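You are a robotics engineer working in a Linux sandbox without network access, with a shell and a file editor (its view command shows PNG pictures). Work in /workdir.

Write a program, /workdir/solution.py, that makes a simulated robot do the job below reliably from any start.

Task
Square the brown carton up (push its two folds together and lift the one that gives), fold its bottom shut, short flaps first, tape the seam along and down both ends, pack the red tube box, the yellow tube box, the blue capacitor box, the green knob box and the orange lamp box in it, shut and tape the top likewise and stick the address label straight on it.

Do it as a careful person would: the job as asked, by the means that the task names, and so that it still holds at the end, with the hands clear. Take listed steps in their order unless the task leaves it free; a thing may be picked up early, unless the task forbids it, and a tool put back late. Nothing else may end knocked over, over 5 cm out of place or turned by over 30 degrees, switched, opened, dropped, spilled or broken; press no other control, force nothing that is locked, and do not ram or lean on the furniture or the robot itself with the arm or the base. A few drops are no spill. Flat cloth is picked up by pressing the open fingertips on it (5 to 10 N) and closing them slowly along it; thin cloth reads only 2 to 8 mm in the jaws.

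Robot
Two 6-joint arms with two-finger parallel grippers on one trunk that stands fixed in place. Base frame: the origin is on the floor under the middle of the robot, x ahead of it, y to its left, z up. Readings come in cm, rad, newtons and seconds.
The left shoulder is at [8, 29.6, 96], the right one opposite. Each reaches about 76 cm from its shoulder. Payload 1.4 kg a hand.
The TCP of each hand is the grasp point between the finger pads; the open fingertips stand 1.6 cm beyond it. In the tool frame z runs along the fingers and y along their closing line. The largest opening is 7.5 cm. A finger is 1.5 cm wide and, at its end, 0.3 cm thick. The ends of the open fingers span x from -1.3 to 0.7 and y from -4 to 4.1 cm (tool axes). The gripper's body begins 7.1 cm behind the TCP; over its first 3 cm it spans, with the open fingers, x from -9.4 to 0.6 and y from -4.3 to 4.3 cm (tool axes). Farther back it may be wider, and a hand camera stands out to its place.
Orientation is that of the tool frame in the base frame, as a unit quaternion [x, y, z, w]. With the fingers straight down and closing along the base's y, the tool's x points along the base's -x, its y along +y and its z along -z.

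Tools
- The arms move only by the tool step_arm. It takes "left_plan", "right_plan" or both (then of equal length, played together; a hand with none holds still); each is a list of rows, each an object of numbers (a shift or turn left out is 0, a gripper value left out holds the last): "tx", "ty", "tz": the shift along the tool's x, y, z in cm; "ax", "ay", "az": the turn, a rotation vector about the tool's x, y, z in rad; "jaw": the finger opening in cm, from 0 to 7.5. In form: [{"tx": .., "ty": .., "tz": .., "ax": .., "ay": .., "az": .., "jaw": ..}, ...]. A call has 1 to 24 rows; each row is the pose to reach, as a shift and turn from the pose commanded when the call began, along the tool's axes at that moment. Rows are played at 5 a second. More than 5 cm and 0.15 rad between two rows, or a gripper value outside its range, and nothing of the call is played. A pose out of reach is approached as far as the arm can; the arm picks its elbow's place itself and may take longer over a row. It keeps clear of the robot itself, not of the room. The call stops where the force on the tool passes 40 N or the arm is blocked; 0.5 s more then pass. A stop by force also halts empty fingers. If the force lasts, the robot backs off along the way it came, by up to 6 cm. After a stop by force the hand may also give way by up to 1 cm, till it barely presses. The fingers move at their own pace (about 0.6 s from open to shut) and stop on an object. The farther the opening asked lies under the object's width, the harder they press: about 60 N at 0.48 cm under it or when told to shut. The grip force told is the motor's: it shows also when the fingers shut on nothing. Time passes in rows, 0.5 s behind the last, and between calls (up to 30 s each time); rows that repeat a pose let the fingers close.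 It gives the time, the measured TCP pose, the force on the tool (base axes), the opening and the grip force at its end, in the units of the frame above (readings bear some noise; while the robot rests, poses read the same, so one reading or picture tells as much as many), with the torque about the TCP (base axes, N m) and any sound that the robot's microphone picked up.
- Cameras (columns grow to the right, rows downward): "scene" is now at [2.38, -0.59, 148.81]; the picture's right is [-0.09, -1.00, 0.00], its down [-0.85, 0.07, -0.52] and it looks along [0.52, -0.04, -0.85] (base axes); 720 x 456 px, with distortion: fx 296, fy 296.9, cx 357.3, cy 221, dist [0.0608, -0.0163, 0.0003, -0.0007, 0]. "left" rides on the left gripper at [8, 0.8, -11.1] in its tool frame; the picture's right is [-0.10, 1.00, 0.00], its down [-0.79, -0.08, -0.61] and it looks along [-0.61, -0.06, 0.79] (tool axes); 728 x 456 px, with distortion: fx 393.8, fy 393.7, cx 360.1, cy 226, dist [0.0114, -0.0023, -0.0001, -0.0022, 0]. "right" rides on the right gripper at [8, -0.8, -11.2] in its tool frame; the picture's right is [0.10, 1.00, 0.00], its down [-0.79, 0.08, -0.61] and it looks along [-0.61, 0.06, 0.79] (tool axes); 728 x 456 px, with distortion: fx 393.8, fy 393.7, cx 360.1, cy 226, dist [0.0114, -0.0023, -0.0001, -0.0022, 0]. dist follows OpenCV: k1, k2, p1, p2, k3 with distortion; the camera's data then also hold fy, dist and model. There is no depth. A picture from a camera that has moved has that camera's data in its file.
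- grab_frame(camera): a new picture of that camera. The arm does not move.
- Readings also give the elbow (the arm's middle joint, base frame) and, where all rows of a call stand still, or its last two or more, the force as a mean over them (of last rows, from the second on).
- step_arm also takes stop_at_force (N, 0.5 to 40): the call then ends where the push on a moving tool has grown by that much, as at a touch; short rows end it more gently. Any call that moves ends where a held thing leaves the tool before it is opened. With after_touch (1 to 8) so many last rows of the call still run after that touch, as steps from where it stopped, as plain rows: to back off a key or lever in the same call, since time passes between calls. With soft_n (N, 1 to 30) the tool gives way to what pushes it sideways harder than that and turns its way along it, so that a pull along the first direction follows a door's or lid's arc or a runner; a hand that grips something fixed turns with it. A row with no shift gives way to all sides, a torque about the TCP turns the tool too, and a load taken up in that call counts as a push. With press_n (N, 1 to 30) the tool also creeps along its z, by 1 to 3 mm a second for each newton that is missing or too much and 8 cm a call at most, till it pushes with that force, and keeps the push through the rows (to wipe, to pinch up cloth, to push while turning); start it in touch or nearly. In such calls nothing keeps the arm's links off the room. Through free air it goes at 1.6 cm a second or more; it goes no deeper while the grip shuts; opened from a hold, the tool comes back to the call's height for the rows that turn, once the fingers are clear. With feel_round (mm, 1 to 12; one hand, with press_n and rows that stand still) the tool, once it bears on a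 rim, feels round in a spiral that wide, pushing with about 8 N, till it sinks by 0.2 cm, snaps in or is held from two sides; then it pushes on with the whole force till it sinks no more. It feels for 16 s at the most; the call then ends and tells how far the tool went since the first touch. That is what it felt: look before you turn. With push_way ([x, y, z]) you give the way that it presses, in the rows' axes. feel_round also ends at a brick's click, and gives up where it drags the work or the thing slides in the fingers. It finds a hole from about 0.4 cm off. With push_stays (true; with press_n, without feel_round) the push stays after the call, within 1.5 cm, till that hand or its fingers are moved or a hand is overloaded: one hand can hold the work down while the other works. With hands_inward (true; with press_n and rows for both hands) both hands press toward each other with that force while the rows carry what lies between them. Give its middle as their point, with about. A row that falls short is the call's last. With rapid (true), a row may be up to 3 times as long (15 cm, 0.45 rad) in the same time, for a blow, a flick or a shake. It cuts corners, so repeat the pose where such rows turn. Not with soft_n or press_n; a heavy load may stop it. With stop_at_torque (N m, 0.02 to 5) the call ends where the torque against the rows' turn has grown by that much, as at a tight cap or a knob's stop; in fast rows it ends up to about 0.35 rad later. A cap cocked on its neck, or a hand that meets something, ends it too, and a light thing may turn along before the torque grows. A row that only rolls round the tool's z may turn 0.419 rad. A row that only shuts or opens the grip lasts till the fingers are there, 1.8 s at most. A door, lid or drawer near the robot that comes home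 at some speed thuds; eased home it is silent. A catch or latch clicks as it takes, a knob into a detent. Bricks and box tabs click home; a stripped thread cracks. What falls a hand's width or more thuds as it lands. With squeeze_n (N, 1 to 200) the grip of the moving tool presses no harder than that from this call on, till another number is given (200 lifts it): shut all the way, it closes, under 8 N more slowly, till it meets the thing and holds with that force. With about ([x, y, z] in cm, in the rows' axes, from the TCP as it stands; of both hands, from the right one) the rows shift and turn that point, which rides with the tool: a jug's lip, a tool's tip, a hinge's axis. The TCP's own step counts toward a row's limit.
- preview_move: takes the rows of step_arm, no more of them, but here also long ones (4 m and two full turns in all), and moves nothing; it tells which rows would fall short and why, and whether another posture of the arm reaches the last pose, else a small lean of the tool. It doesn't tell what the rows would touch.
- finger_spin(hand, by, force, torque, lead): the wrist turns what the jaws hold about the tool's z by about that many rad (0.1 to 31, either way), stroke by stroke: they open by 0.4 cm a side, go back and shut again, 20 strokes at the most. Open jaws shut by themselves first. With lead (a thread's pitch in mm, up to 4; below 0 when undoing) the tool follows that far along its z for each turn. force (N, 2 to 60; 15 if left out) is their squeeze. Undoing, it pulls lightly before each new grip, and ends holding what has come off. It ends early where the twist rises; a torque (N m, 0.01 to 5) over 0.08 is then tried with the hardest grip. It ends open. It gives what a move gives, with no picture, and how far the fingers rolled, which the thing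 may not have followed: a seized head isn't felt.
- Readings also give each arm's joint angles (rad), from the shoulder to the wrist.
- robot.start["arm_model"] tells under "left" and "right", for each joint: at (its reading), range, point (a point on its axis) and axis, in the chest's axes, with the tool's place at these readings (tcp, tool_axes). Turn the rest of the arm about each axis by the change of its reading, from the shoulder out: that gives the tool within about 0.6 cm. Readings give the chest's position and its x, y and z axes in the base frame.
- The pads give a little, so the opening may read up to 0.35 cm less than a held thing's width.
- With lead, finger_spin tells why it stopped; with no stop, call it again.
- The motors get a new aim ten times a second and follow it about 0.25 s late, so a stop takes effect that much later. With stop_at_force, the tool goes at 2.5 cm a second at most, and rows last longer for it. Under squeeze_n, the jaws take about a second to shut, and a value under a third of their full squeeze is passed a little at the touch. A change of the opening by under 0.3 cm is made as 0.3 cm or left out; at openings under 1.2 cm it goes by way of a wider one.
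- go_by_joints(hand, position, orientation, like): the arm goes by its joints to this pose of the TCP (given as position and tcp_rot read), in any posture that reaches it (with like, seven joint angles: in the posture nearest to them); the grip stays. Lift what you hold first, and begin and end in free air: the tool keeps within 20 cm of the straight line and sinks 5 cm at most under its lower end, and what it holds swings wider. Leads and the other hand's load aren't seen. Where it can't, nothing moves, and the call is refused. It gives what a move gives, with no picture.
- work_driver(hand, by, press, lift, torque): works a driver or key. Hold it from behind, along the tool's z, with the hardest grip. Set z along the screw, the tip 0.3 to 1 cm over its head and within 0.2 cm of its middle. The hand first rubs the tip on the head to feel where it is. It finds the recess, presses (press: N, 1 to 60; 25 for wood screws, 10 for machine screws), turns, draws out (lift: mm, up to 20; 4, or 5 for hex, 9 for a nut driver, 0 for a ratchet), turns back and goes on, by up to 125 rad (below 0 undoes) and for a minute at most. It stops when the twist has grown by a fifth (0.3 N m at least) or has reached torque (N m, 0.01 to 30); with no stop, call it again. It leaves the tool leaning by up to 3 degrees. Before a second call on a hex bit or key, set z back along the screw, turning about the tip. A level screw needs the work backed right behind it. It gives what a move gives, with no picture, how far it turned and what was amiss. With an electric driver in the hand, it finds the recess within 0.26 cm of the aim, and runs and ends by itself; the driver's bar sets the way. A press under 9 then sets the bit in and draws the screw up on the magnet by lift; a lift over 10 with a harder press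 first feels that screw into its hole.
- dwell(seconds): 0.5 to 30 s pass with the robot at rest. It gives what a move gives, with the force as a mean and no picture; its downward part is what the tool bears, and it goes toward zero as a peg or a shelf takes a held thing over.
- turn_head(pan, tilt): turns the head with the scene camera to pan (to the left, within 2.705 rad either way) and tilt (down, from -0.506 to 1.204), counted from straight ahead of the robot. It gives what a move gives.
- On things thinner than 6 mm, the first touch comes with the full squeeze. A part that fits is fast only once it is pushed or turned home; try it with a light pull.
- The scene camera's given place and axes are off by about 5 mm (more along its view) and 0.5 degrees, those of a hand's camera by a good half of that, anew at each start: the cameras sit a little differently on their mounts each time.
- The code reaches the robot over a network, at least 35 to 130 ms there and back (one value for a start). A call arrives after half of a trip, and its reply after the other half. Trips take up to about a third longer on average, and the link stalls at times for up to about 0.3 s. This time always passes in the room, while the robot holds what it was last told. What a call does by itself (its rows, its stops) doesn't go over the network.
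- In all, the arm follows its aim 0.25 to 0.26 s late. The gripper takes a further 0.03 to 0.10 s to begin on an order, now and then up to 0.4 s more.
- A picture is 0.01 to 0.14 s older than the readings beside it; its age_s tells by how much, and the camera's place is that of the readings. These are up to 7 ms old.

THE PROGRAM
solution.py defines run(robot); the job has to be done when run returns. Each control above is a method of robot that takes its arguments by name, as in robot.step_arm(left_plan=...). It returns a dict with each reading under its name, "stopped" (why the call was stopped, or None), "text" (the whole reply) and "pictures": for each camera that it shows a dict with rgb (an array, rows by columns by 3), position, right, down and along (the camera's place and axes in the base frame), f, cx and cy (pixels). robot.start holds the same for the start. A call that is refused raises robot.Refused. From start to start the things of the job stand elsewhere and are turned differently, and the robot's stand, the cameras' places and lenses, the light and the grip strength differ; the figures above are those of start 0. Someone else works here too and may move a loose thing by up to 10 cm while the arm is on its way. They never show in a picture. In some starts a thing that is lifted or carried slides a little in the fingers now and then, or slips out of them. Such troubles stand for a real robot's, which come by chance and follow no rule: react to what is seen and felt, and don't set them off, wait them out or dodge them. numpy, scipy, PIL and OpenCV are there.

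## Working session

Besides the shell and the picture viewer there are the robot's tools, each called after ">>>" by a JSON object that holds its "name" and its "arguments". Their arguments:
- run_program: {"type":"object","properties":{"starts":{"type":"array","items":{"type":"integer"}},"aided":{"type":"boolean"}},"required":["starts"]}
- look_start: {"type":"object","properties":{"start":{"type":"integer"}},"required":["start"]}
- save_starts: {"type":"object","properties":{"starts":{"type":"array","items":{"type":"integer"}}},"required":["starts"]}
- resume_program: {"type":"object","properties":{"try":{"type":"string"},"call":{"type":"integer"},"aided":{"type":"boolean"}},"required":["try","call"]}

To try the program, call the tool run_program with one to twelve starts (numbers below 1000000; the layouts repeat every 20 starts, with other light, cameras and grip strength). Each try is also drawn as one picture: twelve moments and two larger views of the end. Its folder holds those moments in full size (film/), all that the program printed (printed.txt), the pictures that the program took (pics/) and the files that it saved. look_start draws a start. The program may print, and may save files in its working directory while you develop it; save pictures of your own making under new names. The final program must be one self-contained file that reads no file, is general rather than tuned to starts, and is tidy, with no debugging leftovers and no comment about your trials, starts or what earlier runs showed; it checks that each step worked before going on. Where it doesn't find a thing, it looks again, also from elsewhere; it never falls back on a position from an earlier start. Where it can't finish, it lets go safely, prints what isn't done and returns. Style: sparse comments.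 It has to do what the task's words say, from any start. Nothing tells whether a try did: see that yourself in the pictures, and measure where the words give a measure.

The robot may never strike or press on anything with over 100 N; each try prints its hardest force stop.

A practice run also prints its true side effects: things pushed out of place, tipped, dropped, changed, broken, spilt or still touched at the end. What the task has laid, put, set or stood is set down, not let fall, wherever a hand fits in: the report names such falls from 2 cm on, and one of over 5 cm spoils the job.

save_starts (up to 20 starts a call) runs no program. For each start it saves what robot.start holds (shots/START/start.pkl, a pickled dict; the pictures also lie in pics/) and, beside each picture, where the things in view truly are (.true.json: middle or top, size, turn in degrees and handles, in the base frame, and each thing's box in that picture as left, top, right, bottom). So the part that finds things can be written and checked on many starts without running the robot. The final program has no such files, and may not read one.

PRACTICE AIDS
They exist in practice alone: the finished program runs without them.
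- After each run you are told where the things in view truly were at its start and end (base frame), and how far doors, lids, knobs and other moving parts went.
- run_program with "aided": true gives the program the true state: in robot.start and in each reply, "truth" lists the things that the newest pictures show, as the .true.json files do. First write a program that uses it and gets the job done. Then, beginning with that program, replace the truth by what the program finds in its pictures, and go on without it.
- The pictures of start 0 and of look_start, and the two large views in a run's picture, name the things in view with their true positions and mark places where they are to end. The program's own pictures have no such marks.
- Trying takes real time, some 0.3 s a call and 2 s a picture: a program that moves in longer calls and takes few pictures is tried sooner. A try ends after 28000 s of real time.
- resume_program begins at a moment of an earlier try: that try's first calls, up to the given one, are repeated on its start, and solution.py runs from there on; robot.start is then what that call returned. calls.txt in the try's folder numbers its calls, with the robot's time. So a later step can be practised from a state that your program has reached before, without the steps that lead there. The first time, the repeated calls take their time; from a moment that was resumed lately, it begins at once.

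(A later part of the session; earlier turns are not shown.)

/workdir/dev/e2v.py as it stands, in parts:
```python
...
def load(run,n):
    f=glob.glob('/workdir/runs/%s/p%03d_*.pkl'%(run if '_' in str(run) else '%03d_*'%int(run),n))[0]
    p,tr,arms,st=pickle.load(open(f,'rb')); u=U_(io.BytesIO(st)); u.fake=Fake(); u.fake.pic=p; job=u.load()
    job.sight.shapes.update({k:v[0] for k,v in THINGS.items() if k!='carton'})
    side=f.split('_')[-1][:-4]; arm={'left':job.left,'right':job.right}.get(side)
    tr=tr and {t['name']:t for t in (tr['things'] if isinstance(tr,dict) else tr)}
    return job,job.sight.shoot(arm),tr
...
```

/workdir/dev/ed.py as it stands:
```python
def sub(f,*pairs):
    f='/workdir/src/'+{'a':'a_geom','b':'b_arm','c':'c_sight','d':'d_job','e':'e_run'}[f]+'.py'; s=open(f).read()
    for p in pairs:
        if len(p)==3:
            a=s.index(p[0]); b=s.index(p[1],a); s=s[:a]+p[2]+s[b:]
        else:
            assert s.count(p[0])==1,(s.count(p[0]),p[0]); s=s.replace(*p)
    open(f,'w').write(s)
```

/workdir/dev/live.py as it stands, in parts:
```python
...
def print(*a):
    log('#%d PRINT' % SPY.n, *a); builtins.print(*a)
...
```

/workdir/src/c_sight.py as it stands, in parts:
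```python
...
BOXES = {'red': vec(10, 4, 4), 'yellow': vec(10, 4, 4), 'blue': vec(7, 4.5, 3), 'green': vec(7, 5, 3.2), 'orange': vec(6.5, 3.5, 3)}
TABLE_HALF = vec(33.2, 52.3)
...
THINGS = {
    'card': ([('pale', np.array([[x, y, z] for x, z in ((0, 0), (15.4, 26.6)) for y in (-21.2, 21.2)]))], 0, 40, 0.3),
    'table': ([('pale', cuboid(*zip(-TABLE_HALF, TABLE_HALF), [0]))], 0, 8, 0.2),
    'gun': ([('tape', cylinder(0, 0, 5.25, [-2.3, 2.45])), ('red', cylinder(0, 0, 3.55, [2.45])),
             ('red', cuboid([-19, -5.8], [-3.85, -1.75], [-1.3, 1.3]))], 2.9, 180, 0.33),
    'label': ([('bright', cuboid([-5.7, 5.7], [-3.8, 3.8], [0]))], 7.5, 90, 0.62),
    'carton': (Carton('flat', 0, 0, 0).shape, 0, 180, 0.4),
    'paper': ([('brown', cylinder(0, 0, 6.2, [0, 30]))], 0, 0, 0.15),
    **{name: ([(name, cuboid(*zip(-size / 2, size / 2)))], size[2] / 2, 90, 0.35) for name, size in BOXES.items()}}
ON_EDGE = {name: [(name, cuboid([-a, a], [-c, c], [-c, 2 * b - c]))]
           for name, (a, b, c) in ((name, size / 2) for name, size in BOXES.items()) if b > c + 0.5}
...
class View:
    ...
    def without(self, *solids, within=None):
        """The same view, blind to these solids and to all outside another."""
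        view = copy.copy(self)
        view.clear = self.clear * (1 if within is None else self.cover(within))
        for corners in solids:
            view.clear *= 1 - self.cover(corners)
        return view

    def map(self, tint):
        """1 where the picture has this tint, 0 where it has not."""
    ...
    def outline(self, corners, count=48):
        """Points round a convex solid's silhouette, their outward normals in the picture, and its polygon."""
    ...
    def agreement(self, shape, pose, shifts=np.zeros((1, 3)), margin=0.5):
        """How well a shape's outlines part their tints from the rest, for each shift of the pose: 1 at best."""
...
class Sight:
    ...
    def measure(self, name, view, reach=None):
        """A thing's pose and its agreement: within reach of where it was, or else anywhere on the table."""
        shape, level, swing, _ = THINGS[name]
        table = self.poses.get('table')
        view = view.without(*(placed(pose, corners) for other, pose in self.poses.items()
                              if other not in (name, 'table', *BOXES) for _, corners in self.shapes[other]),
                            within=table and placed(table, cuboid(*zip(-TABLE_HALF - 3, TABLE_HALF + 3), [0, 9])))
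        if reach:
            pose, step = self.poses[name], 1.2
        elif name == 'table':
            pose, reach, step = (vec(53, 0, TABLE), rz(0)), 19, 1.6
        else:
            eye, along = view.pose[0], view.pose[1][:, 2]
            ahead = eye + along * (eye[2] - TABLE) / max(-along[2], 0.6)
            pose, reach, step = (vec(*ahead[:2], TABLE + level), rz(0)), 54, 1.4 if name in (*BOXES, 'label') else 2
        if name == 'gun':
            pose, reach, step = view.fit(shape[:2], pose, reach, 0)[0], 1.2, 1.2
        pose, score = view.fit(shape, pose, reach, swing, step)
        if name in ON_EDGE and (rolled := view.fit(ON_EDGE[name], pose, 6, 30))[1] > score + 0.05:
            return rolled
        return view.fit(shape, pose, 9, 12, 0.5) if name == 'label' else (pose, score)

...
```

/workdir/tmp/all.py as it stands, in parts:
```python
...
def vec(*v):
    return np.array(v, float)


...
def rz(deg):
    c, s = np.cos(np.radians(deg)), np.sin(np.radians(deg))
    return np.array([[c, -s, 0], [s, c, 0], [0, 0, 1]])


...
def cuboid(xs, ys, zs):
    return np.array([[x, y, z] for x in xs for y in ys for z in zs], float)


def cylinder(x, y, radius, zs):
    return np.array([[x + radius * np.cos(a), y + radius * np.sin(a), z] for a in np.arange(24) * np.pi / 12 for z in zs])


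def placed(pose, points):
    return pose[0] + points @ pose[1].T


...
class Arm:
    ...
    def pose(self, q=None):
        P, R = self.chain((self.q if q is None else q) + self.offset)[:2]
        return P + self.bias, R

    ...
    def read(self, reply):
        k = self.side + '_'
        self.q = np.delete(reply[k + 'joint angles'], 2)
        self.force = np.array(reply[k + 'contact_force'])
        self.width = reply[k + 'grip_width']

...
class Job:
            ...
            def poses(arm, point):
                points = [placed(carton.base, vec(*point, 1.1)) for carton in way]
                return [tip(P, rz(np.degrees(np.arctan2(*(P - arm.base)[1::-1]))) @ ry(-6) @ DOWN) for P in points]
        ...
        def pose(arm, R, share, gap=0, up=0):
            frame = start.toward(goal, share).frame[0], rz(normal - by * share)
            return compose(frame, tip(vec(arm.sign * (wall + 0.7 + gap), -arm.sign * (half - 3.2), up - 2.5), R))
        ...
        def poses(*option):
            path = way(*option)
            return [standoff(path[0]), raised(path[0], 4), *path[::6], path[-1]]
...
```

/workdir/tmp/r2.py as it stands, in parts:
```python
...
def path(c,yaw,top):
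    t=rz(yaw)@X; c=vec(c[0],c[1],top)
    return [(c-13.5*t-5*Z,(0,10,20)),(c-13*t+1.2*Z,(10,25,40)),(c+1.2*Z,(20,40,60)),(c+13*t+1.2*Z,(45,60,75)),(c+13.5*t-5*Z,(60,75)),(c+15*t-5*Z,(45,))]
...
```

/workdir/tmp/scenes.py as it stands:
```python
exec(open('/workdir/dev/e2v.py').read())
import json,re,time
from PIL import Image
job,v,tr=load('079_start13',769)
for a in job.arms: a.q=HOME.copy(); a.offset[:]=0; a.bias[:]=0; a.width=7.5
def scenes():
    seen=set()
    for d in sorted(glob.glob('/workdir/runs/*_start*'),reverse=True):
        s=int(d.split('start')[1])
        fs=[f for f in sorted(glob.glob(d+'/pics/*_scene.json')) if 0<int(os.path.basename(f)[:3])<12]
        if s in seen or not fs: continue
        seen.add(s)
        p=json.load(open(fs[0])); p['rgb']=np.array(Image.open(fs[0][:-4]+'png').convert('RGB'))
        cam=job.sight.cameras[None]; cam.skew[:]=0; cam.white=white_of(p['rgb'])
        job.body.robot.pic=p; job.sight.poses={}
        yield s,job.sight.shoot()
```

```bash
cd /workdir; cp -r src old/src_ctx12; cat dev/e2v.py; cat > tmp/q22.py <<'EOF'
exec(open('/workdir/tmp/scenes.py').read())
PO={**pickle.load(open('tmp/poses0.pkl','rb')),**pickle.load(open('tmp/poses1.pkl','rb'))}
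cyl=cylinder(0,0,6.2,[0,30])
line=np.arange(-54,54,1.0); shifts=cuboid(line,line,[0]); P0=vec(53,0,74)
ims=[]
for s,w in scenes():
    if s not in (207,213,113,2): continue
    po=PO[s]; T=po['table'][0]+vec(10.6,41.3,0)
    w=w.without(*(placed(pose,c) for k,pose in po.items() if k!='table' for _,c in job.sight.shapes[k]),within=placed(po['table'],cuboid(*zip(-TABLE_HALF-3,TABLE_HALF+3),[0,9])))
    sc=w.agreement([('brown',cyl)],(P0,rz(0)),shifts,0.8)
    near=np.linalg.norm(P0+shifts-T,axis=1)<5
    a=cv2.cvtColor(w.rgb,cv2.COLOR_RGB2BGR).copy()
    m=cv2.cvtColor((w.map('brown')*255).astype(np.uint8),cv2.COLOR_GRAY2BGR); m[w.clear==0]=m[w.clear==0]//3+np.array([90,0,0],np.uint8)
    for sel,col in ((near,(0,255,0)),(~near,(0,0,255))):
        k=np.flatnonzero(sel)[sc[sel].argmax()]
        poly=w.outline(cyl+P0+shifts[k])[2]
        cv2.polylines(m,[poly.round().astype(np.int32)],True,col,1)
        print(s,P0+shifts[k],sc[k])
    ims.append(np.hstack([a[:380,60:660],m[:380,60:660]]))
cv2.imwrite('tmp/o.png',np.vstack(ims))
EOF
python3 tmp/q22.py
```

```text
"""offline access to pictures saved by the live harness"""
import glob,pickle,sys,io,os
exec(''.join(open(f).read() for f in sorted(glob.glob('/workdir/src/[a-d]_*.py'))))
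np.set_printoptions(precision=2, suppress=True, linewidth=170)
class Fake:
    Refused=RuntimeError
    def grab_frame(s,camera): return {'pictures':{camera:s.pic}}
class U_(pickle.Unpickler):
    def persistent_load(s,k): return s.fake if k=='spy' else globals()[k]
def load(run,n):
    f=glob.glob('/workdir/runs/%s/p%03d_*.pkl'%(run if '_' in str(run) else '%03d_*'%int(run),n))[0]
    p,tr,arms,st=pickle.load(open(f,'rb')); u=U_(io.BytesIO(st)); u.fake=Fake(); u.fake.pic=p; job=u.load()
    job.sight.shapes.update({k:v[0] for k,v in THINGS.items() if k!='carton'})
    side=f.split('_')[-1][:-4]; arm={'left':job.left,'right':job.right}.get(side)
    tr=tr and {t['name']:t for t in (tr['things'] if isinstance(tr,dict) else tr)}
    return job,job.sight.shoot(arm),tr
def bgr(v,shade=True):
    im=np.ascontiguousarray(v.rgb[:,:,::-1]).copy()
    if shade: im[v.clear==0]=im[v.clear==0]*0.7+np.array([60,0,0])
    return im
def draw(im,v,shape,pose,col=(0,255,0)):
    for t,c in shape:
        p,n,_=v.outline(placed(pose,c),160)
        for u in v.pixels(p): cv2.circle(im,tuple(np.int32(u+.5)),1,col,-1)
    return im
def sheet(ims,cols,name='/workdir/tmp/o.png',k=1):
    h,w=max(i.shape[0] for i in ims),max(i.shape[1] for i in ims)
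    ims=[np.pad(i if i.ndim==3 else np.repeat(np.uint8(i*255)[...,None],3,2),((0,h-i.shape[0]),(0,w-i.shape[1]),(0,0))) for i in ims]
    ims+=[ims[0]*0]*(-len(ims)%cols)
    cv2.imwrite(name,cv2.resize(np.vstack([np.hstack(ims[i:i+cols]) for i in range(0,len(ims),cols)]),None,fx=k,fy=k,interpolation=cv2.INTER_AREA if k<1 else cv2.INTER_CUBIC))
def vortho(v,O,A,B,ra,rb,s=30,g=1):
    a=np.arange(ra[0],ra[1],1/s); b=np.arange(rb[1],rb[0],-1/s)
    uv=v.pixels(np.array(O)+a[None,:,None]*np.array(A)+b[:,None,None]*np.array(B)).astype(np.float32)
    im=cv2.remap(np.ascontiguousarray(v.rgb[:,:,::-1]),uv[...,0],uv[...,1],cv2.INTER_CUBIC); im=(255*(im/255.)**0.7).astype(np.uint8)
    for x in range(int(ra[0]),int(ra[1]),g):
        for y in range(int(rb[0]),int(rb[1])+1,g): cv2.circle(im,(int((x-ra[0])*s),int((rb[1]-y)*s)),3 if x%(5*g)==0 and y%(5*g)==0 else 1,(0,0,255) if x==y==0 else (255,255,0),-1)
    return im
def truegun(tr):
    t=tr['red tape gun']; R=rz(t['yaw']); return np.array(t['centre'])+R@vec(3.8,1.05,0),R
213 [64. 38. 74.] 0.2620385051308604
213 [26.  0. 74.] 0.3394809188390295
207 [70. 33. 74.] 0.3050257522021667
207 [64. 31. 74.] 0.19997053855233324
113 [66. 39. 74.] 0.2690067388681103
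113 [27.  1. 74.] 0.32417355095223327
2 [73. 33. 74.] 0.34981059075530235
2 [37. -2. 74.] 0.3924042980311347
```

View /workdir/tmp/o.png

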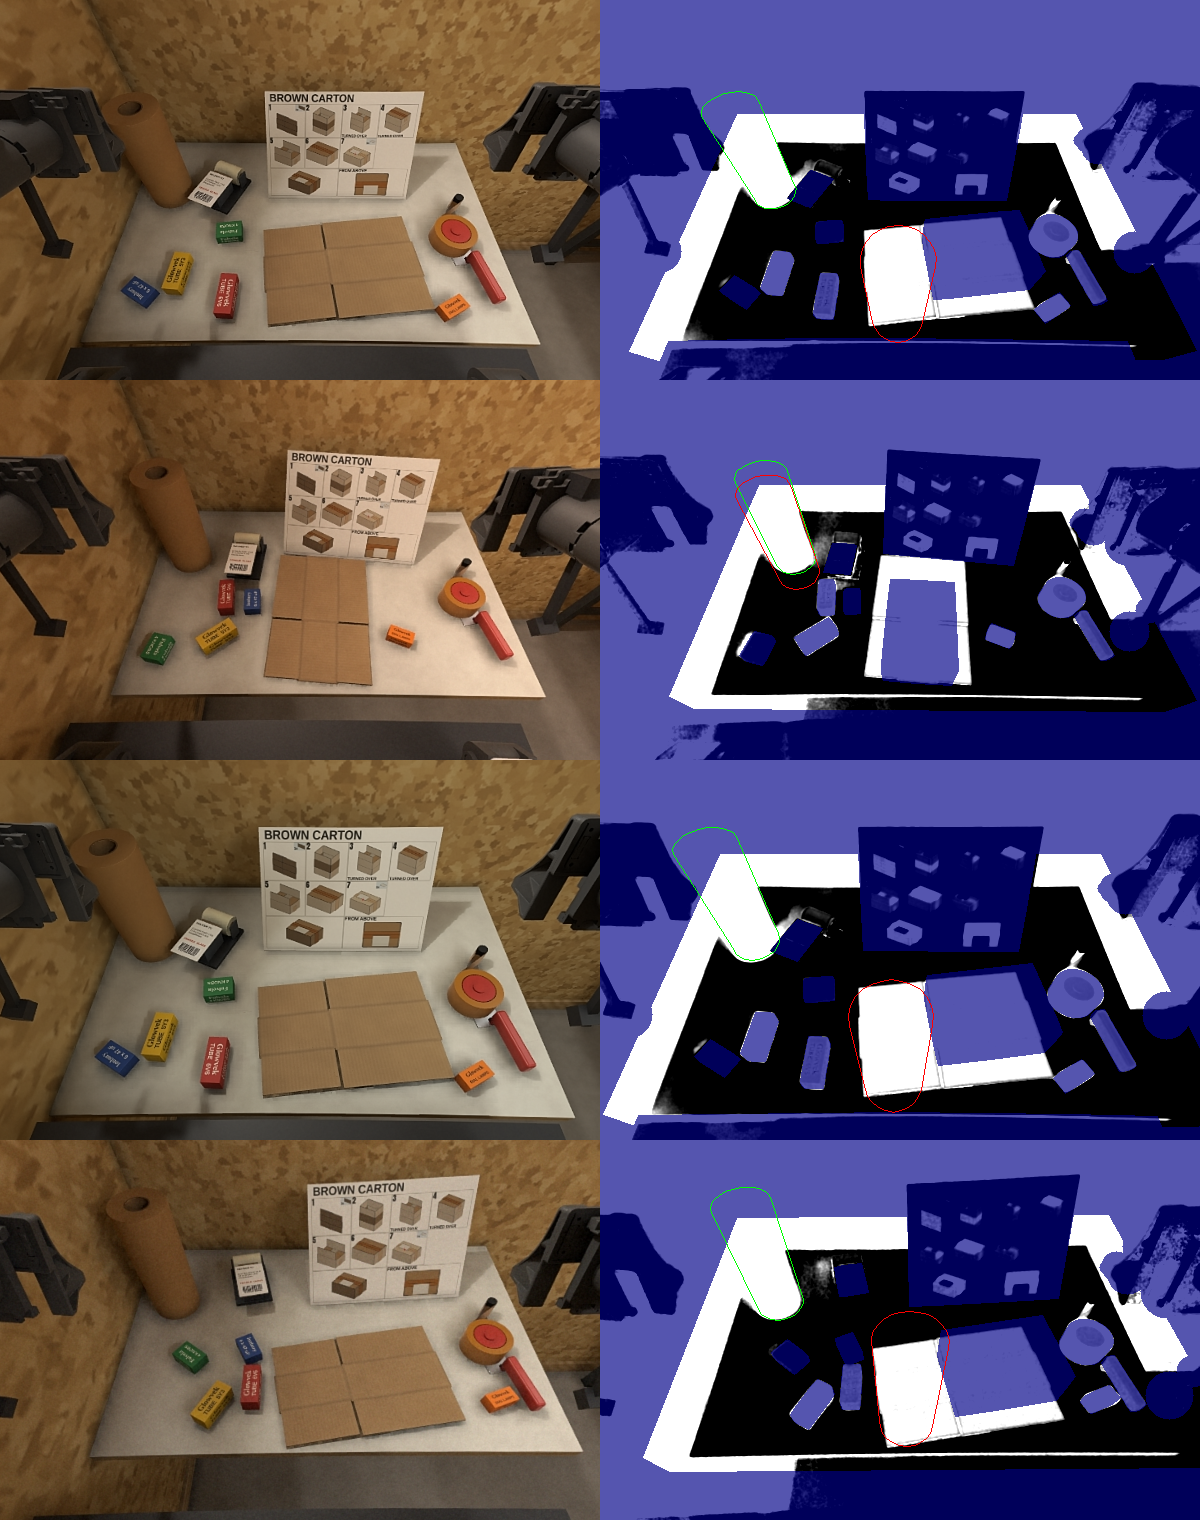

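```bash
cd /workdir; cat > tmp/p1.py <<'EOF'
import sys; sys.path.insert(0,'dev')
from ed import sub
sub('c',
("""    'paper': ([('brown', cylinder(0, 0, 6.2, [0, 30]))], 0, 0, 0.15),
    **{name: ([(name, cuboid(*zip(-size / 2, size / 2)))], size[2] / 2, 90, 0.35) for name, size in BOXES.items()}}
""","""    **{name: ([(name, cuboid(*zip(-size / 2, size / 2)))], size[2] / 2, 90, 0.35) for name, size in BOXES.items()},
    'paper': ([('brown', cylinder(0, 0, 6.2, [0, 30]))], 0, 0, 0.15)}
"""),
("""        table = self.poses.get('table')
        view = view.without(*(placed(pose, corners) for other, pose in self.poses.items()
                              if other not in (name, 'table', *BOXES) for _, corners in self.shapes[other]),
""","""        table, unmasked = self.poses.get('table'), ['table', name, *(() if name == 'paper' else BOXES)]
        view = view.without(*(placed(pose, corners) for other, pose in self.poses.items()
                              if other not in unmasked for _, corners in self.shapes[other]),
"""),
("54, 1.4 if name in (*BOXES, 'label') else 2","54, 2 if name in ('card', 'gun', 'carton') else 1.4"))
EOF
python3 tmp/p1.py
cat > tmp/q23.py <<'EOF'
exec(open('/workdir/tmp/scenes.py').read())
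job.sight.shapes['carton']=THINGS['carton'][0]
PO={**pickle.load(open('tmp/poses0.pkl','rb')),**pickle.load(open('tmp/poses1.pkl','rb'))}
cyl=cylinder(0,0,6.2,[0,30]); rows=[]
line=np.arange(-54,54,1.0); shifts=cuboid(line,line,[0]); P0=vec(53,0,74)
for s,w in scenes():
    po=PO[s]; T=po['table'][0]+vec(10.6,41.3,0)
    job.sight.poses=dict(po); pose,sc0=job.sight.measure('paper',w)
    w=w.without(*(placed(pose,c) for k,pose in po.items() if k!='table' for _,c in job.sight.shapes[k]),within=placed(po['table'],cuboid(*zip(-TABLE_HALF-3,TABLE_HALF+3),[0,9])))
    far=np.linalg.norm(P0+shifts-T,axis=1)>10
    sc=w.agreement([('brown',cyl)],(P0,rz(0)),shifts,1.1)
    o=[sc0,sc[~far].max(),sc[far].max(),*(pose[0]-T)[:2]]
    rows.append(o); print(s,np.array(o),end=';')
r=np.array(rows); print(); print(r.min(0),r.max(0),(r[:,1]/r[:,2]).min())
EOF
time python3 tmp/q23.py
```

```text
216 [ 0.37  0.37  0.22  0.08 -0.98];215 [ 0.41  0.39  0.27 -0.54  0.15];214 [ 0.34  0.36  0.24 -0.2  -0.1 ];213 [ 0.3   0.27  0.19  0.39 -0.14];211 [ 0.31  0.34  0.19 -0.19  0.24];209 [0.35 0.38 0.24 0.47 0.19];208 [0.4  0.35 0.25 0.09 0.03];207 [ 0.3   0.33  0.22  0.73 -0.14];206 [ 0.41  0.39  0.28 -0.2   0.36];204 [ 0.4   0.38  0.26 -0.08 -0.  ];203 [ 0.35  0.36  0.26  0.12 -0.08];201 [ 0.36  0.39  0.25 -0.75 -0.21];119 [0.26 0.25 0.16 0.42 0.85];118 [0.36 0.39 0.24 0.05 0.22];117 [ 0.35  0.38  0.23 -0.1  -0.07];115 [ 0.39  0.39  0.28 -0.88  1.01];113 [ 0.29  0.27  0.19 -0.57  1.24];112 [ 0.34  0.36  0.23  0.23 -0.48];111 [ 0.31  0.3   0.17  0.69 -0.14];110 [ 0.35  0.36  0.23  0.5  -0.02];105 [ 0.27  0.3   0.18 -0.04 -0.19];103 [ 0.37  0.37  0.25 -0.3   0.24];102 [ 0.35  0.36  0.24 -0.8   0.15];100 [0.3  0.33 0.22 0.41 0.16];5 [0.29 0.32 0.19 0.48 0.2 ];3 [ 0.37  0.37  0.28  0.03 -0.12];2 [ 0.34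  0.38  0.25 -0.28  0.32];19 [0.26 0.25 0.16 0.72 0.86];17 [0.33 0.37 0.22 0.69 0.06];13 [0.31 0.28 0.19 0.08 0.93];12 [ 0.31  0.34  0.23  0.78 -0.25];11 [ 0.32  0.31  0.19 -0.18  0.28];10 [ 0.36  0.36  0.24 -0.04  0.3 ];0 [ 0.3   0.34  0.21 -0.1  -0.13];9 [ 0.36  0.37  0.25 -0.05  0.39];8 [ 0.38  0.36  0.27 -0.58 -0.22];7 [ 0.32  0.34  0.24  0.17 -0.36];6 [0.4  0.38 0.27 0.42 0.97];4 [ 0.39  0.38  0.27  0.09 -0.17];16 [ 0.42  0.37  0.23 -0.28 -0.39];15 [ 0.39  0.39  0.28 -0.64  1.36];14 [ 0.34  0.36  0.23  0.54 -0.29];1 [ 0.37  0.38  0.26 -0.49 -0.18];18 [ 0.36  0.36  0.22 -0.27  0.24];
[ 0.26  0.25  0.16 -0.88 -0.98] [0.42 0.39 0.28 0.78 1.36] 1.3236904969675678
real	0m7.912s
user	0m7.554s
sys	0m0.560s
```

```bash
cd /workdir; ls runs | tail -14; cat runs/083_start211/printed.txt; tail -40 runs/083_start211/calls.txt | cut -c1-260; cat tmp/q13.py
```

```text
081_start119
082_start103
083_start201
083_start203
083_start204
083_start206
083_start207
083_start208
083_start209
083_start211
083_start213
083_start214
083_start215
083_start216
Trying again: stopped in row 8 (right hand): the held thing left the tool; the commanded pose is now the measured one
Trying again: the fingers missed the tape gun
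Trying again: an arm would meet the robot
Trying again: an arm would meet the robot
Trying again: an arm would meet the robot
Stopped: an arm would meet the robot. Not done: stick the label on.
870 2207.7 s step_arm
871 2208.8 s step_arm
872 2211.8 s step_arm
873 2213.3 s step_arm
874 2215.1 s step_arm
875 2220.4 s step_arm
876 2225.8 s step_arm
877 2229.2 s step_arm
878 2229.2 s grab_frame
879 2234.6 s step_arm
880 2235.6 s step_arm
881 2237.1 s step_arm
882 2238.1 s step_arm
883 2243.5 s step_arm
884 2244.6 s step_arm
885 2245.5 s step_arm
886 2246.5 s step_arm
887 2247.6 s step_arm
888 2250.6 s step_arm
889 2252.2 s step_arm
890 2253.7 s step_arm
891 2259.1 s step_arm
892 2264.4 s step_arm
893 2267.8 s step_arm
894 2267.8 s grab_frame
895 2273.2 s step_arm
896 2274.2 s step_arm
897 2275.7 s step_arm
898 2276.7 s step_arm
899 2282.1 s step_arm
900 2283.0 s step_arm
901 2284.2 s step_arm
902 2285.1 s step_arm
903 2286.3 s step_arm
904 2289.2 s step_arm
905 2290.8 s step_arm
906 2292.3 s step_arm
907 2297.7 s step_arm
908 2303.1 s step_arm
909 2306.8 s step_arm
exec(open('/workdir/dev/e2v.py').read())
job,v,tr=load('079_start15',169)
b=job.body
for arm in job.arms: arm.offset[:]=0; arm.bias[:]=0
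for x in (28,29,30,31,32,33,34):
    o=[]
    for yaw in (-5,0,5):
        G=rz(yaw)@rx(30)@ry(-10)@DOWN; job.right.width=1.3; job.left.width=0
        g=b.gauge(job.right,set(job.room)-{'platform'})
        o+=[g(job.right.joints(*tip(vec(x,-34.5,74.5+z),G))) for z in (3.8,0)]
        G=rz(yaw)@rx(-35)@ry(-10)@DOWN
        g=b.gauge(job.left,set(job.room)-{'platform'})
        o+=[g(job.left.joints(*tip(vec(x,7,74+z),G))) for z in (0,)]
    print(x,np.array(o))
```

```bash
cd /workdir; ls runs/083_start211 runs/083_start208; ls runs/083_start211/pics | tail -4; ls runs/083_start208/pics | tail -4; cat runs/083_start208/printed.txt; tail -22 runs/083_start208/calls.txt; sed -n 400,850p src/d_job.py
```

```text
runs/083_start208:
calls.txt
film
film.png
pics
printed.txt
solution.py

runs/083_start211:
calls.txt
film
film.png
pics
printed.txt
solution.py
929_scene.json
929_scene.png
945_scene.json
945_scene.png
975_scene.json
975_scene.png
991_scene.json
991_scene.png
Trying again: an arm would meet the robot
Trying again: an arm would meet the robot
Trying again: an arm would meet the robot
Stopped: an arm would meet the robot. Not done: stick the label on.
937 2394.6 s step_arm
938 2400.0 s step_arm
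939 2401.0 s step_arm
940 2406.4 s step_arm
941 2408.9 s step_arm
942 2409.0 s grab_frame
943 2414.5 s step_arm
944 2415.8 s step_arm
945 2417.4 s step_arm
946 2418.4 s step_arm
947 2423.8 s step_arm
948 2424.9 s step_arm
949 2425.8 s step_arm
950 2427.0 s step_arm
951 2430.0 s step_arm
952 2431.4 s step_arm
953 2433.0 s step_arm
954 2438.4 s step_arm
955 2439.3 s step_arm
956 2440.2 s go_by_joints
957 2445.6 s step_arm
958 2448.6 s step_arm
        by = min(by, normal + 118)
        drift = vec(self.aslant[0] + 1, self.bench[1]) - start.middle[:2]
        drift *= min(1, by / 25 / max(np.linalg.norm(drift), 0.1))
        goal = replace(start, x=start.x + drift[0], y=start.y + drift[1], yaw=start.yaw - by)

        def pose(arm, R, share, gap=0, up=0):
            frame = start.toward(goal, share).frame[0], rz(normal - by * share)
            return compose(frame, tip(vec(arm.sign * (wall + 0.7 + gap), -arm.sign * (half - 3.2), up - 2.5), R))
        options = {self.right: ((105, 45, 0), (105, 35, 0), (105, 25, 0), (90, 20, 0)),
                   self.left: ((45, 45, 0), (60, 40, 0), (30, 50, -30), (45, 40, 30), (45, 30, 0), (45, 30, -30), (45, 20, 0))}
        grips = {arm: self.best(arm, [rz(a) @ ry(-b) @ rz(c) @ DOWN for a, b, c in turns],
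                                lambda R: [pose(arm, R, s, 2.5 * (s in (0, 1))) for s in np.linspace(0, 1, 7)], ['carton'])
                 for arm, turns in options.items()}

        def hands(*args):
            return {arm: (pose(arm, R, *args), None) for arm, R in grips.items()}
        for arm, (P, _) in hands(0, 2.5, 5).items():
            body.travel(arm, P, jaw=0)
        body.track([hands(0, 2.5, z) for z in steps(5, 0, 4)] + [hands(0, g) for g in steps(2.5, 0, 4)]
                   + [hands(s) for s in steps(0, 1, 2 + int(by / 3.5))]
                   + [hands(1, g) for g in steps(0, 2, 3)] + [hands(1, 2, z) for z in steps(0, 5, 4)])
        self.place(goal)
        self.look()

    def turn_round(self, yaw):
        """Half a turn on the table; the carton's frame is then turned back, to about this yaw."""
        for _ in range(7):
            if self.carton.yaw + 180 < yaw + 12:
                return self.place(replace(self.carton, yaw=self.carton.yaw + 180))
            self.tried(self.spin, self.carton.yaw + 183 - yaw)
        raise Failed('the carton does not turn')

    def tumble(self, stance, flaps, pitch, grip):
        """Lifts the carton between both hands at grip (ahead of, above its middle) and rolls it by pitch."""
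        self.make_room()
        body, start, goal = self.body, self.carton, Carton(stance, *self.bench, 0, flaps)
        ends = (start.middle + rz(start.yaw) @ vec(grip[0], 0, grip[1]), goal.middle + ry(pitch) @ vec(grip[0], 0, grip[1]))
        high = max(ends[0][2], ends[1][2]) + (4.5 if 'inverted' in (start.stance, stance) else 4)

        def hands(way, share, gap=0, force=0, z=None, weight=0):
            carton = start.toward(goal, way)
            W = rz(carton.yaw)
            point = carton.middle + W @ ry(pitch * share) @ vec(grip[0], 0, grip[1])
            point[2] = (ends[int(share)][2] if z is None else z) + max(0, 2 * gap - 3)
            return {arm: (tip(point - arm.sign * (LONG + 0.2 + gap) * W[:, 1],
                              W @ ry(middle + pitch * (share - 0.5)) @ rx(arm.sign * (78 - 2 * gap)) @ rz(-arm.sign * 90) @ DOWN),
                          arm.sign * force * W[:, 1] + weight * Z) for arm in self.arms}

        def carried(s):
            return hands(np.interp(s, [0.04, 0.3], [0, 1]), np.interp(s, [0.12, 0.88], [0, 1]), 0, 10, weight=1.3,
                         z=np.interp(s, [0, 0.28, 0.72, 1], [ends[0][2], high, high, ends[1][2] + 1]))
        merits, gauges = {}, {arm: body.gauge(arm, ['carton', 'table']) for arm in self.arms}
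        for middle in range(-42, -13, 4):
            frames = [hands(0, 0, 3.5), *map(carried, np.linspace(0, 1, 9)), hands(1, 1, 2)]
            solved = [(arm, *arm.solve(*pose)) for frame in frames for arm, (pose, _) in frame.items()]
            merits[middle] = sum(min(room - 0.15, 0) + 0.1 * min(gauges[arm](q) - 0.5, 0) for arm, q, room in solved)
        middle = max(merits, key=lambda m: merits[m] - 1e-4 * abs(m + 30))
        for arm, (pose, _) in hands(0, 0, 3.5).items():
            body.travel(arm, pose, jaw=4)
        body.track([hands(0, 0, g) for g in steps(3.5, 0, 10)] + [hands(0, 0, 0, f) for f in steps(0, 10, 6)])
        floor = ends[1][2] - 0.3
        body.track([carried(s) for s in steps(0, 1, 38)] + [hands(1, 1, 0, 10, floor + u, u) for u in steps(1.3, 0, 5)])
        body.track([hands(1, 1, 0, f, floor) for f in steps(10, 0, 5)] + [hands(1, 1, g) for g in steps(0, 3.5, 7)])
        self.place(goal)
        if self.shows(self.look(), start):
            self.place(start)
            self.look()
            raise Failed('the carton has not turned over')

    def turn_bottom_up(self):
        self.attempt(self.tumble, 'inverted', 4, 90, (0, 0))

    def stand_upright(self):
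        self.attempt(self.bring, *self.bench, 0, 3, 6)
        self.attempt(self.tumble, 'lying', 0, -90, (0, -1.3))
        self.attempt(self.tumble, 'upright', 4, -90, (2.6, 2.5))

    # ---- boxes

    def box_grips(self, name, tilts):
        size = BOXES[name]
        return [(rz(flip) @ vec(along, 0, 2.4 - size[2] / 2), rz(flip) @ ry(-tilt) @ DOWN)
                for tilt in tilts for along in (0, -size[0] / 5, size[0] / 5) for flip in (0, 180)]

    def room_to_grip(self, arm, name, pose, tilts):
        arm.width, width = min(BOXES[name][1] + 2.2, 7.5), arm.width
        rating = max(self.rate(arm, approach(compose(pose, grip)), [name, 'table']) for grip in self.box_grips(name, tilts))
        arm.width = width
        return rating

    def packable(self, arm, name, pose):
        """How well a box can be taken from this pose once the carton stands upright."""
        self.room['upright'] = Carton('upright', *self.bench, 0, 4).block
        rating = self.room_to_grip(arm, name, pose, PACKING_TILTS)
        del self.room['upright']
        return rating

    def arm_for(self, name, tilts):
        pose = self.poses[name]
        arm = max(self.arms, key=lambda a: min(self.room_to_grip(a, name, pose, tilts), 0.5) - 0.2 * a.sign * np.sign(pose[0][1] + 10))
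        self.rest(self.right if arm is self.left else self.left)
        return arm

    def draw_out(self, name):
        """Draws a box by its top to where the fingers fit round it."""
        body, (P, R, half) = self.body, self.room[name]
        others = [solid for k, solid in self.room.items() if k not in (name, 'table', 'platform')]

        def way(shift, G):
            P, R, half = self.room[name]
            behind = 0.4 * shift / np.abs(shift @ R / half).max()
            return [tip(P + half[2] * Z - behind + k * shift, G) for k in np.linspace(0, 1, 4 + int(np.linalg.norm(shift) * 1.5))]

        def poses(*option):
            path = way(*option)
            return [standoff(path[0]), raised(path[0], 4), *path[::6], path[-1]]
        body.jaws({arm: 0 for arm in self.arms})
        shifts = [length * rz(angle) @ X for angle in range(0, 360, 12) for length in (5, 8, 11, 14)]
        shifts = [s for s in shifts if all(apart((P + k * s, R, half), other) > 0.3 for k in (0.3, 0.65, 1) for other in others)]
        shifts.sort(key=lambda s: 0.03 * np.linalg.norm(s) - min(
            max(self.room_to_grip(arm, name, (P + k * s, R), ALL_TILTS[:4]) for arm in self.arms) for k in (0.8, 1)))
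        for shift, arm in product(shifts, sorted(self.arms, key=lambda a: a.sign * P[1])):
            # Leaning fingertips hold well only along their closing line.
            angle = np.degrees(np.arctan2(shift[1], shift[0]))
            grips = [rz(angle + skew + 90 * side) @ rx(side * lean) @ DOWN
                     for skew in (0, -15, 15) for lean in (25, 35, 45, 55, -25) for side in (1, -1)]
            grips += [arm.hand(swing, lean) for lean in (0, -10, 10) for swing in (0, 30, -30, 60, -60)]
            G = self.best(arm, grips, lambda G: poses(shift, G), [name, 'table'])
            if self.rate(arm, poses(shift, G), [name, 'table']) > 0:
                break
        else:
            raise Failed(f'the {name} box is out of reach')
        self.rest()
        body.travel(arm, standoff(way(shift, G)[0]))
        if not self.sight.spot(name, [self.sight.shoot(arm)], 3):
            raise Failed(f'the {name} box is not where it seemed to be')
        self.note(name)
        self.stroke({arm: way(shift, G)}, 5)
        self.search(name)

    def pick(self, arm, name, tilts):
        """Takes a box by its sides with the fingers leaning along it."""
        body, size = self.body, BOXES[name]
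        opening = min(size[1] + 2.2, 7.5)
        body.jaws({arm: opening})
        grip = self.reach_for(arm, name, self.box_grips(name, tilts), opening)
        body.jaws({arm: 0}, squeeze_n=14)
        if not size[2] - 0.7 < arm.width < size[1] + 0.5:
            body.jaws({arm: opening})
            raise Failed(f'the fingers missed the {name} box')
        P, R = inverse(grip)
        arm.held = np.array([[*(P + R[:, 0] * x), 3] for x in np.linspace(-1, 1, 3) * (size[0] / 2 - 1.5)])
        arm.cargo = name, compose((0 * Z, rz(0 if grip[1][0, 0] < 0 else 180)), grip)
        del self.room[name]
        P, R = arm.target
        ways = [[(P + aside * k + up * Z, R) for k, up in ((0.4, 1), (1, 2), (1, 4), (1, 7))]
                for aside in [0 * X] + [2.5 * rz(a) @ X for a in range(0, 360, 45)]]
        body.track([{arm: (pose, None)} for pose in self.best(arm, ways, lambda way: way[1:], ['table']) for _ in range(2)])

    def release(self, arm, by):
        if arm.width < EMPTY:
            raise Failed(f'the {arm.cargo[0]} box slipped out')
        self.body.relax(arm)
        self.body.jaws({arm: min(arm.width + by, 7.5)})
        self.drop_cargo(arm)

    def on_table(self, solid):
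        (x, y, _), R, half = solid
        (near, left, right), (dx, dy, _) = self.edges, np.abs(R) @ half
        return x - dx > near + 1 and right + 1 < y - dy and y + dy < left - 0.5

    def free_spot(self, arm, name, grip, zones):
        """A place for a box well out of the way, with room for the fingers beside it and beside its neighbours."""
        half, corridor = BOXES[name] / 2, self.corridor()
        others = zones + [(P, R, h + vec(0.7, 2.7, 0) * (k in BOXES) + 2 * (k == 'gun'))
                          for k, (P, R, h) in self.room.items() if k not in ('table', 'platform')]
        spots = []
        for x in np.arange(22, 64, 1.5):
            for y in -arm.sign * np.arange(12, 58, 1.5):
                for spot in (block(x, y, yaw, *half[:2], 2 * half[2]) for yaw in (0, 90, 45, 135)):
                    if self.on_table(spot) and all(apart(spot, other) > 0.5 for other in others):
                        spots.append((min(apart(spot, corridor), 1) + 0.03 * abs(y) - 0.02 * x, *spot[:2]))
        spots.sort(key=lambda s: -s[0])
        arm.width, width = min(arm.width + 2.2, 7.5), arm.width
        most, best = -np.inf, None
        for merit, P, R in spots:
            for pose in ((P, R @ rz(flip)) for flip in (0, 180) if merit > most):
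                rating = self.rate(arm, approach(compose(pose, grip)) + [raised(compose(pose, grip), 8)], ['table'])
                if rating > 0.2 and (worth := merit + 2 * min(rating, self.packable(arm, name, pose), 0.8) - 1.6) > most:
                    most, best = worth, pose
        arm.width = width
        if not best:
            raise Failed(f'no place to put the {name} box aside')
        return best

    def set_down(self, arm, zones):
        body, (name, grip) = self.body, arm.cargo
        self.catch_up(self.sight.shoot())
        pose = self.free_spot(arm, name, grip, zones)
        body.travel(arm, raised(compose(pose, grip), 7))
        body.move(arm, raised(compose(pose, grip), 2), speed=1.2)
        body.settle(arm)
        body.move(arm, compose(pose, grip), speed=0.5)
        self.release(arm, 2)
        body.shift(arm, 8 * Z)
        self.note(name, pose)
        self.intrusions[name] = min(apart(self.room[name], self.corridor()) - 1, 0)

    def put_aside(self, name, zones):
        for _ in range(3):
            arm = self.arm_for(name, ALL_TILTS)
            if self.room_to_grip(arm, name, self.poses[name], ALL_TILTS) > -0.2:
                break
            self.draw_out(name)
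        self.pick(arm, name, ALL_TILTS)
        self.set_down(arm, zones)

    def stage(self):
        """Where the carton is turned."""
        return block(self.bench[0], self.bench[1] + 1, 0, 16.5, 17)

    def corridor(self):
        """Where the hands come low when they roll the carton over."""
        return block(self.bench[0] + 3, self.bench[1] + 2, 0, 8.5, 37.5)

    def make_room(self, more=()):
        zones = [self.stage(), *more]
        for name in sorted(self.unpacked, key=lambda n: -abs(self.poses[n][0][1])):
            box = self.room[name]
            if min(apart(box, zone) for zone in zones) < -0.3 or apart(box, self.corridor()) < self.intrusions.get(name, 0):
                self.attempt(self.put_aside, name, zones)
        self.rest()

    def fetch_far_boxes(self):
        """Fetches the boxes that the upright carton would cut off."""
        for name in self.unpacked:
            if name not in self.intrusions and max(self.packable(arm, name, self.poses[name]) for arm in self.arms) < 0:
                self.attempt(self.put_aside, name, [self.stage(), block(self.carton.x, self.carton.y - 31, 0, 7, 9)])
        self.rest()

    def berth(self, name, ys):
        """Where in the carton a box lies flat, on the floor or well upon another; gives its x, y and level."""
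        def level(x, y):
            return max([(top, abs(y - at) > half - 1) for other, (lane, at, half, top) in self.berths.items()
                        if other != name and lane == x and abs(y - at) < half + BOXES[name][0] / 2 + 0.6], default=(0, False))
        x, y = min(product(LANES, ys), key=lambda spot: level(*spot)[0] + 2 * level(*spot)[1])
        return x, y, level(x, y)[0]

    def pack_box(self, name):
        if max(self.packable(arm, name, self.poses[name]) for arm in self.arms) < -0.3:
            self.put_aside(name, [self.stage()])
        body, c, arm, size = self.body, self.carton, self.arm_for(name, PACKING_TILTS), BOXES[name]
        self.pick(arm, name, PACKING_TILTS)
        (along, _, up), G = arm.cargo[1]
        middle = 1 + 0.165 * np.degrees(np.arcsin(G[0, 2])) - along
        x, y, level = self.berth(name, [arm.sign * min(middle + d, 11.1 - size[0] / 2) for d in (0, 0.8, -0.8)])
        self.berths[name] = x, y, size[0] / 2, level + size[2 if arm.width > size[1] - 0.6 else 1]
        R = rz(c.yaw + arm.sign * 90)
        P = placed(c.base, vec(x, y + arm.sign * along, FLOOR + level + size[2] / 2 + up))
        above, inside = (vec(P[0], P[1], 100), ry(-20) @ R @ ry(-25) @ DOWN), (vec(P[0], P[1], 90), R @ G)
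        body.travel(arm, above)
        try:
            body.move(arm, inside, speed=1.2)
            body.settle(arm)
            body.move(arm, (P + 2 * Z, R @ G), speed=1.2)
            body.move(arm, (P, R @ G), speed=0.5)
            self.release(arm, 1)
        finally:
            body.move(arm, inside, above, speed=1.5)

    def lies_inside(self, name):
        """Looks into the carton from either end."""
        c = self.carton
        for arm in self.arms:
            self.rest(self.right if arm is self.left else self.left)
            looks = [(placed(c.base, vec(0, -5 * arm.sign, 25)), ry(-lean) @ arm.hand(90, tilt))
                     for tilt in (10, 15, 20) for lean in (20, 30)]
            self.body.travel(arm, self.best(arm, looks, lambda pose: [pose]))
            if self.sight.in_carton(name, self.sight.shoot(arm), c):
                return True
        return False

    def pack(self):
        for name in BOXES:
            if not any(self.tried(self.pack_box, name) or name in self.berths and self.lies_inside(name) for _ in range(4)):
                raise Failed(f'the {name} box is not in the carton')
            self.unpacked.remove(name)
        self.look()

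    # ---- flaps

    def bend_short_flaps(self):
        """Creases both short flaps inward, far enough that they stay low."""
        self.bring(*self.bench, 0, 3, 6)
        body, c = self.body, self.carton
        piles = [max([top for _, y, _, top in self.berths.values() if arm.sign * y < 1], default=0) for arm in self.arms]
        angles = [130 if not pile else 125 if pile < 5.5 else 102 for pile in piles]

        def hand(arm, a, out):
            s, k = np.sin(np.radians(a)), np.cos(np.radians(a))
            return c.at(vec(0, -arm.sign * (LONG - 0.1 - 6.5 * s + (0.4 + out) * k), 6.5 * k + (0.4 + out) * s - 0.35),
                        ry(-5) @ rx(arm.sign * np.interp(a, [0, 90], [60, 35])) @ rz(arm.sign * 90) @ DOWN)

        def hands(a, out=0):
            return {arm: (hand(arm, min(a, most), out), None) for arm, most in zip(self.arms, angles)}
        for arm, (pose, _) in hands(0, 4).items():
            body.travel(arm, pose, jaw=0)
        body.track([hands(a) for a in steps(-25, max(angles), 25)])
        body.wait(12)
        body.track([hands(a) for a in steps(max(angles), 65, 8)] + [hands(65, out) for out in steps(0, 7, 4)])
        self.place(replace(c, flaps=2))
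        if self.shows(self.look(), c):
            self.place(replace(self.carton, flaps=4))
            raise Failed('the short flaps still stand')

    def ramp(self, side, angle, up=0, y=5.8, force=0):
        """The left hand's belly on the edge of the near (+1) or far (-1) long flap, which it folds by bearing down."""
        arm = self.left
        R = (arm.hand(np.interp(angle, [52, 90], [85, 97]), np.interp(angle, [10, 50, 90], [42, 58, 72]), -90) if side > 0
             else arm.hand(90, 70, np.interp(angle, [20, 60], [62, 72])))
        edge = R @ vec(-7.8, -2.1 * np.sign(R[2, 1]), -7.1)
        a = np.radians(angle)
        slope = min(np.arctan2(edge[2], side * edge[0]), np.pi / 2 - a)
        point = vec(side * (FLAP * np.sin(a) - SHORT - 3.2 * np.cos(slope)), y, FLAP * np.cos(a) + 0.2 + up - 3.2 * np.sin(slope))
        way = vec(side * np.sin(slope) * np.interp(angle, [20, 50], [1, 0.3]), 0, -np.cos(slope))
        return self.carton.push(point, R, force * 4.4 / np.sin(slope + max(a, 0.175)) * way)

    def fold(self, side, *angles):
        """Folds a long flap through these angles, bearing down harder where it lags."""
        body, arm = self.body, self.left

        def lag():
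            P, R = arm.target
            return arm.tip[2] - P[2] - TIP * R[2, 2]
        for first, last in zip(angles, angles[1:]):
            body.track([{arm: self.ramp(side, a, force=min(1.3, 0.3 + a / 14))} for a in steps(first, last, (last - first) // 4)])
            for force in (1.7, 2.1, 2.5):
                if lag() > 0.7:
                    body.track([{arm: self.ramp(side, last, force=force)}] * 3)
        if lag() > 1.6:
            raise Failed('a long flap does not fold')

    def shut(self):
        """Folds the long flaps over the short ones and leaves the left hand on the seam."""
        self.bring(*self.aslant, 2.5, 5)
        body, c, left, right = self.body, self.carton, self.left, self.right
        R = ry(-5) @ rx(42) @ rz(-90) @ DOWN
        body.travel(left, self.ramp(-1, 0, 4, y=16)[0], jaw=0)
        body.travel(right, c.at(vec(-2.5, -6, 10), R), jaw=0)
        body.move(right, c.at(vec(-3, 6.5, 7), R))
        body.track([{right: c.push(vec(-3, 6.5, z), R, -np.interp(z, [-0.8, 3], [3.5, 0]) * Z)} for z in steps(7, -0.8, 10)])
        body.move(left, self.ramp(-1, 0, 3)[0], self.ramp(-1, 0, 0.3)[0], speed=1.2)
        self.fold(-1, 0, 32, 52)
        body.move(right, c.at(vec(-3.5, 6.5, 2.5), R), c.at(vec(-3.5, -15, 4), ry(-8) @ R))
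        self.fold(-1, 52, 90)
        R = right.hand(70, 50)
        body.move(right, c.at(vec(3, -6, 4), R))
        body.track([{right: c.push(vec(3, -6, z), R, -np.interp(z, [0.4, 2], [10, 0]) * Z)} for z in steps(4, 0.4, 7)])
        if abs(right.tip[2] - c.frame[0][2] - 0.3) > 1.5:
            raise Failed('the far flap is not under the finger')
        body.move(left, self.ramp(-1, 90, 3)[0], self.ramp(-1, 90, 5, y=16)[0])
        body.travel(left, self.best(left, [self.ramp(1, 0, 3, y)[0] for y in (16, 13, 10, 7)], lambda pose: [pose], ['carton']))
        body.move(left, self.ramp(1, 0, 3)[0], self.ramp(1, 0, 0.3)[0], speed=1.2)
        self.fold(1, 0, 32, 52, 90)
        self.hold()
        body.shift(right, vec(0, -5, 6), speed=1.2)
        self.place(replace(c, flaps=0))
        if left.tip[2] > c.frame[0][2] + 1.8:
            raise Failed('the long flaps do not shut')
        self.look()

    def hold(self, force=13):
        """Bears down on the seam, but no harder than leaves the motors' aim clear of the platform."""
        arm, clearance = self.left, self.body.gauge(self.left, set(self.room) - {'platform'})
        while force > 8 and clearance(arm.goal + arm.yielding(arm.goal, -force * Z, FLANK)) < -0.8:
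            force -= 1
        self.body.press({arm: -force * Z}, at=FLANK)
        arm.busy = True

    def hold_again(self):
        self.body.travel(self.left, self.ramp(1, 90, 6, y=12)[0], jaw=0)
        self.body.move(self.left, self.ramp(1, 90, 2)[0], self.ramp(1, 90)[0], speed=1.2)
        self.hold()

    def let_go(self):
        self.left.busy = False
        self.body.press({self.left: 0 * Z}, 3, at=FLANK)
        self.body.shift(self.left, rz(self.carton.yaw) @ vec(0, 3, 4))

    # ---- tape

    def take_gun(self, grip):
        """Takes the gun with this grip; if it has fallen where that is out of reach, lays it ready again first."""
        if self.gun_spot and self.right.solve(*compose(self.poses['gun'], grip))[1] < 0:
            self.lift_gun(TURNING_GRIP, TAPING_GRIP)
            self.lay_gun(self.gun_spot)
        self.lift_gun(grip)

    def lift_gun(self, *grips):
        body, arm = self.body, self.right
        body.jaws({arm: 4.6})
        grip = self.reach_for(arm, 'gun', grips, 4.6)
        self.gun_home = self.gun_home or self.poses['gun']
        body.jaws({arm: 0}, squeeze_n=200)
        if not EMPTY < arm.width < 2.7:
            body.jaws({arm: 4.6})
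            raise Failed('the fingers missed the tape gun')
        del self.room['gun'], self.room['roller']
        self.hold_gun(grip)
        body.shift(arm, 8 * Z, speed=1.2)

    @property
    def grip(self):
        return self.right.cargo[1]

    def hold_gun(self, grip):
        P, R = inverse(grip)
        self.right.cargo = 'gun', grip
        self.right.weight = 4 * Z, P + R @ GUN_WEIGHT
        self.right.held = np.c_[P + GUN_BALLS[:, :3] @ R.T, GUN_BALLS[:, 3]]

    def check_gun(self):
        if self.right.width < EMPTY:
            raise Failed('the tape gun slipped out')

    def lay_gun(self, gun):
        body, arm = self.body, self.right
        body.travel(arm, raised(compose(gun, self.grip), 8))
        self.check_gun()
        pose = compose(gun, self.grip)
        body.move(arm, raised(pose, 1.5), speed=1.2)
        body.settle(arm)
        body.move(arm, pose, speed=0.5)
        self.drop_cargo(arm)
        self.note('gun', gun)
        body.move(arm, pose)
        body.relax(arm)
        body.jaws({arm: 4.6})
        body.shift(arm, 8 * Z)

    def park_gun(self):
        """Lays the gun beside the bench, turned so that the hand can take it for taping."""
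        x, y = self.bench
        others = [self.corridor(), block(x + 2.5, y - 35, 0, 5.5, 7), *(self.room[k] for k in ('card', *self.unpacked))]
        spots = [(vec(a, b, TABLE + THINGS['gun'][1]), rz(yaw)) for a in range(46, 62)
                 for b in np.arange(self.edges[2] + 6.5, -36) for yaw in (55, 65, 75)]

        def merit(spot):
            balls = [(P, np.eye(3), vec(r, r, r) * 0.9) for P, r in zip(placed(spot, GUN_BALLS[:, :3]), GUN_BALLS[:, 3])]
            hands = [compose(spot, grip) for grip in (TURNING_GRIP, TAPING_GRIP)]
            reach = min(self.right.solve(*pose)[1] for hand in hands for pose in (*approach(hand), raised(hand, 8)))
```

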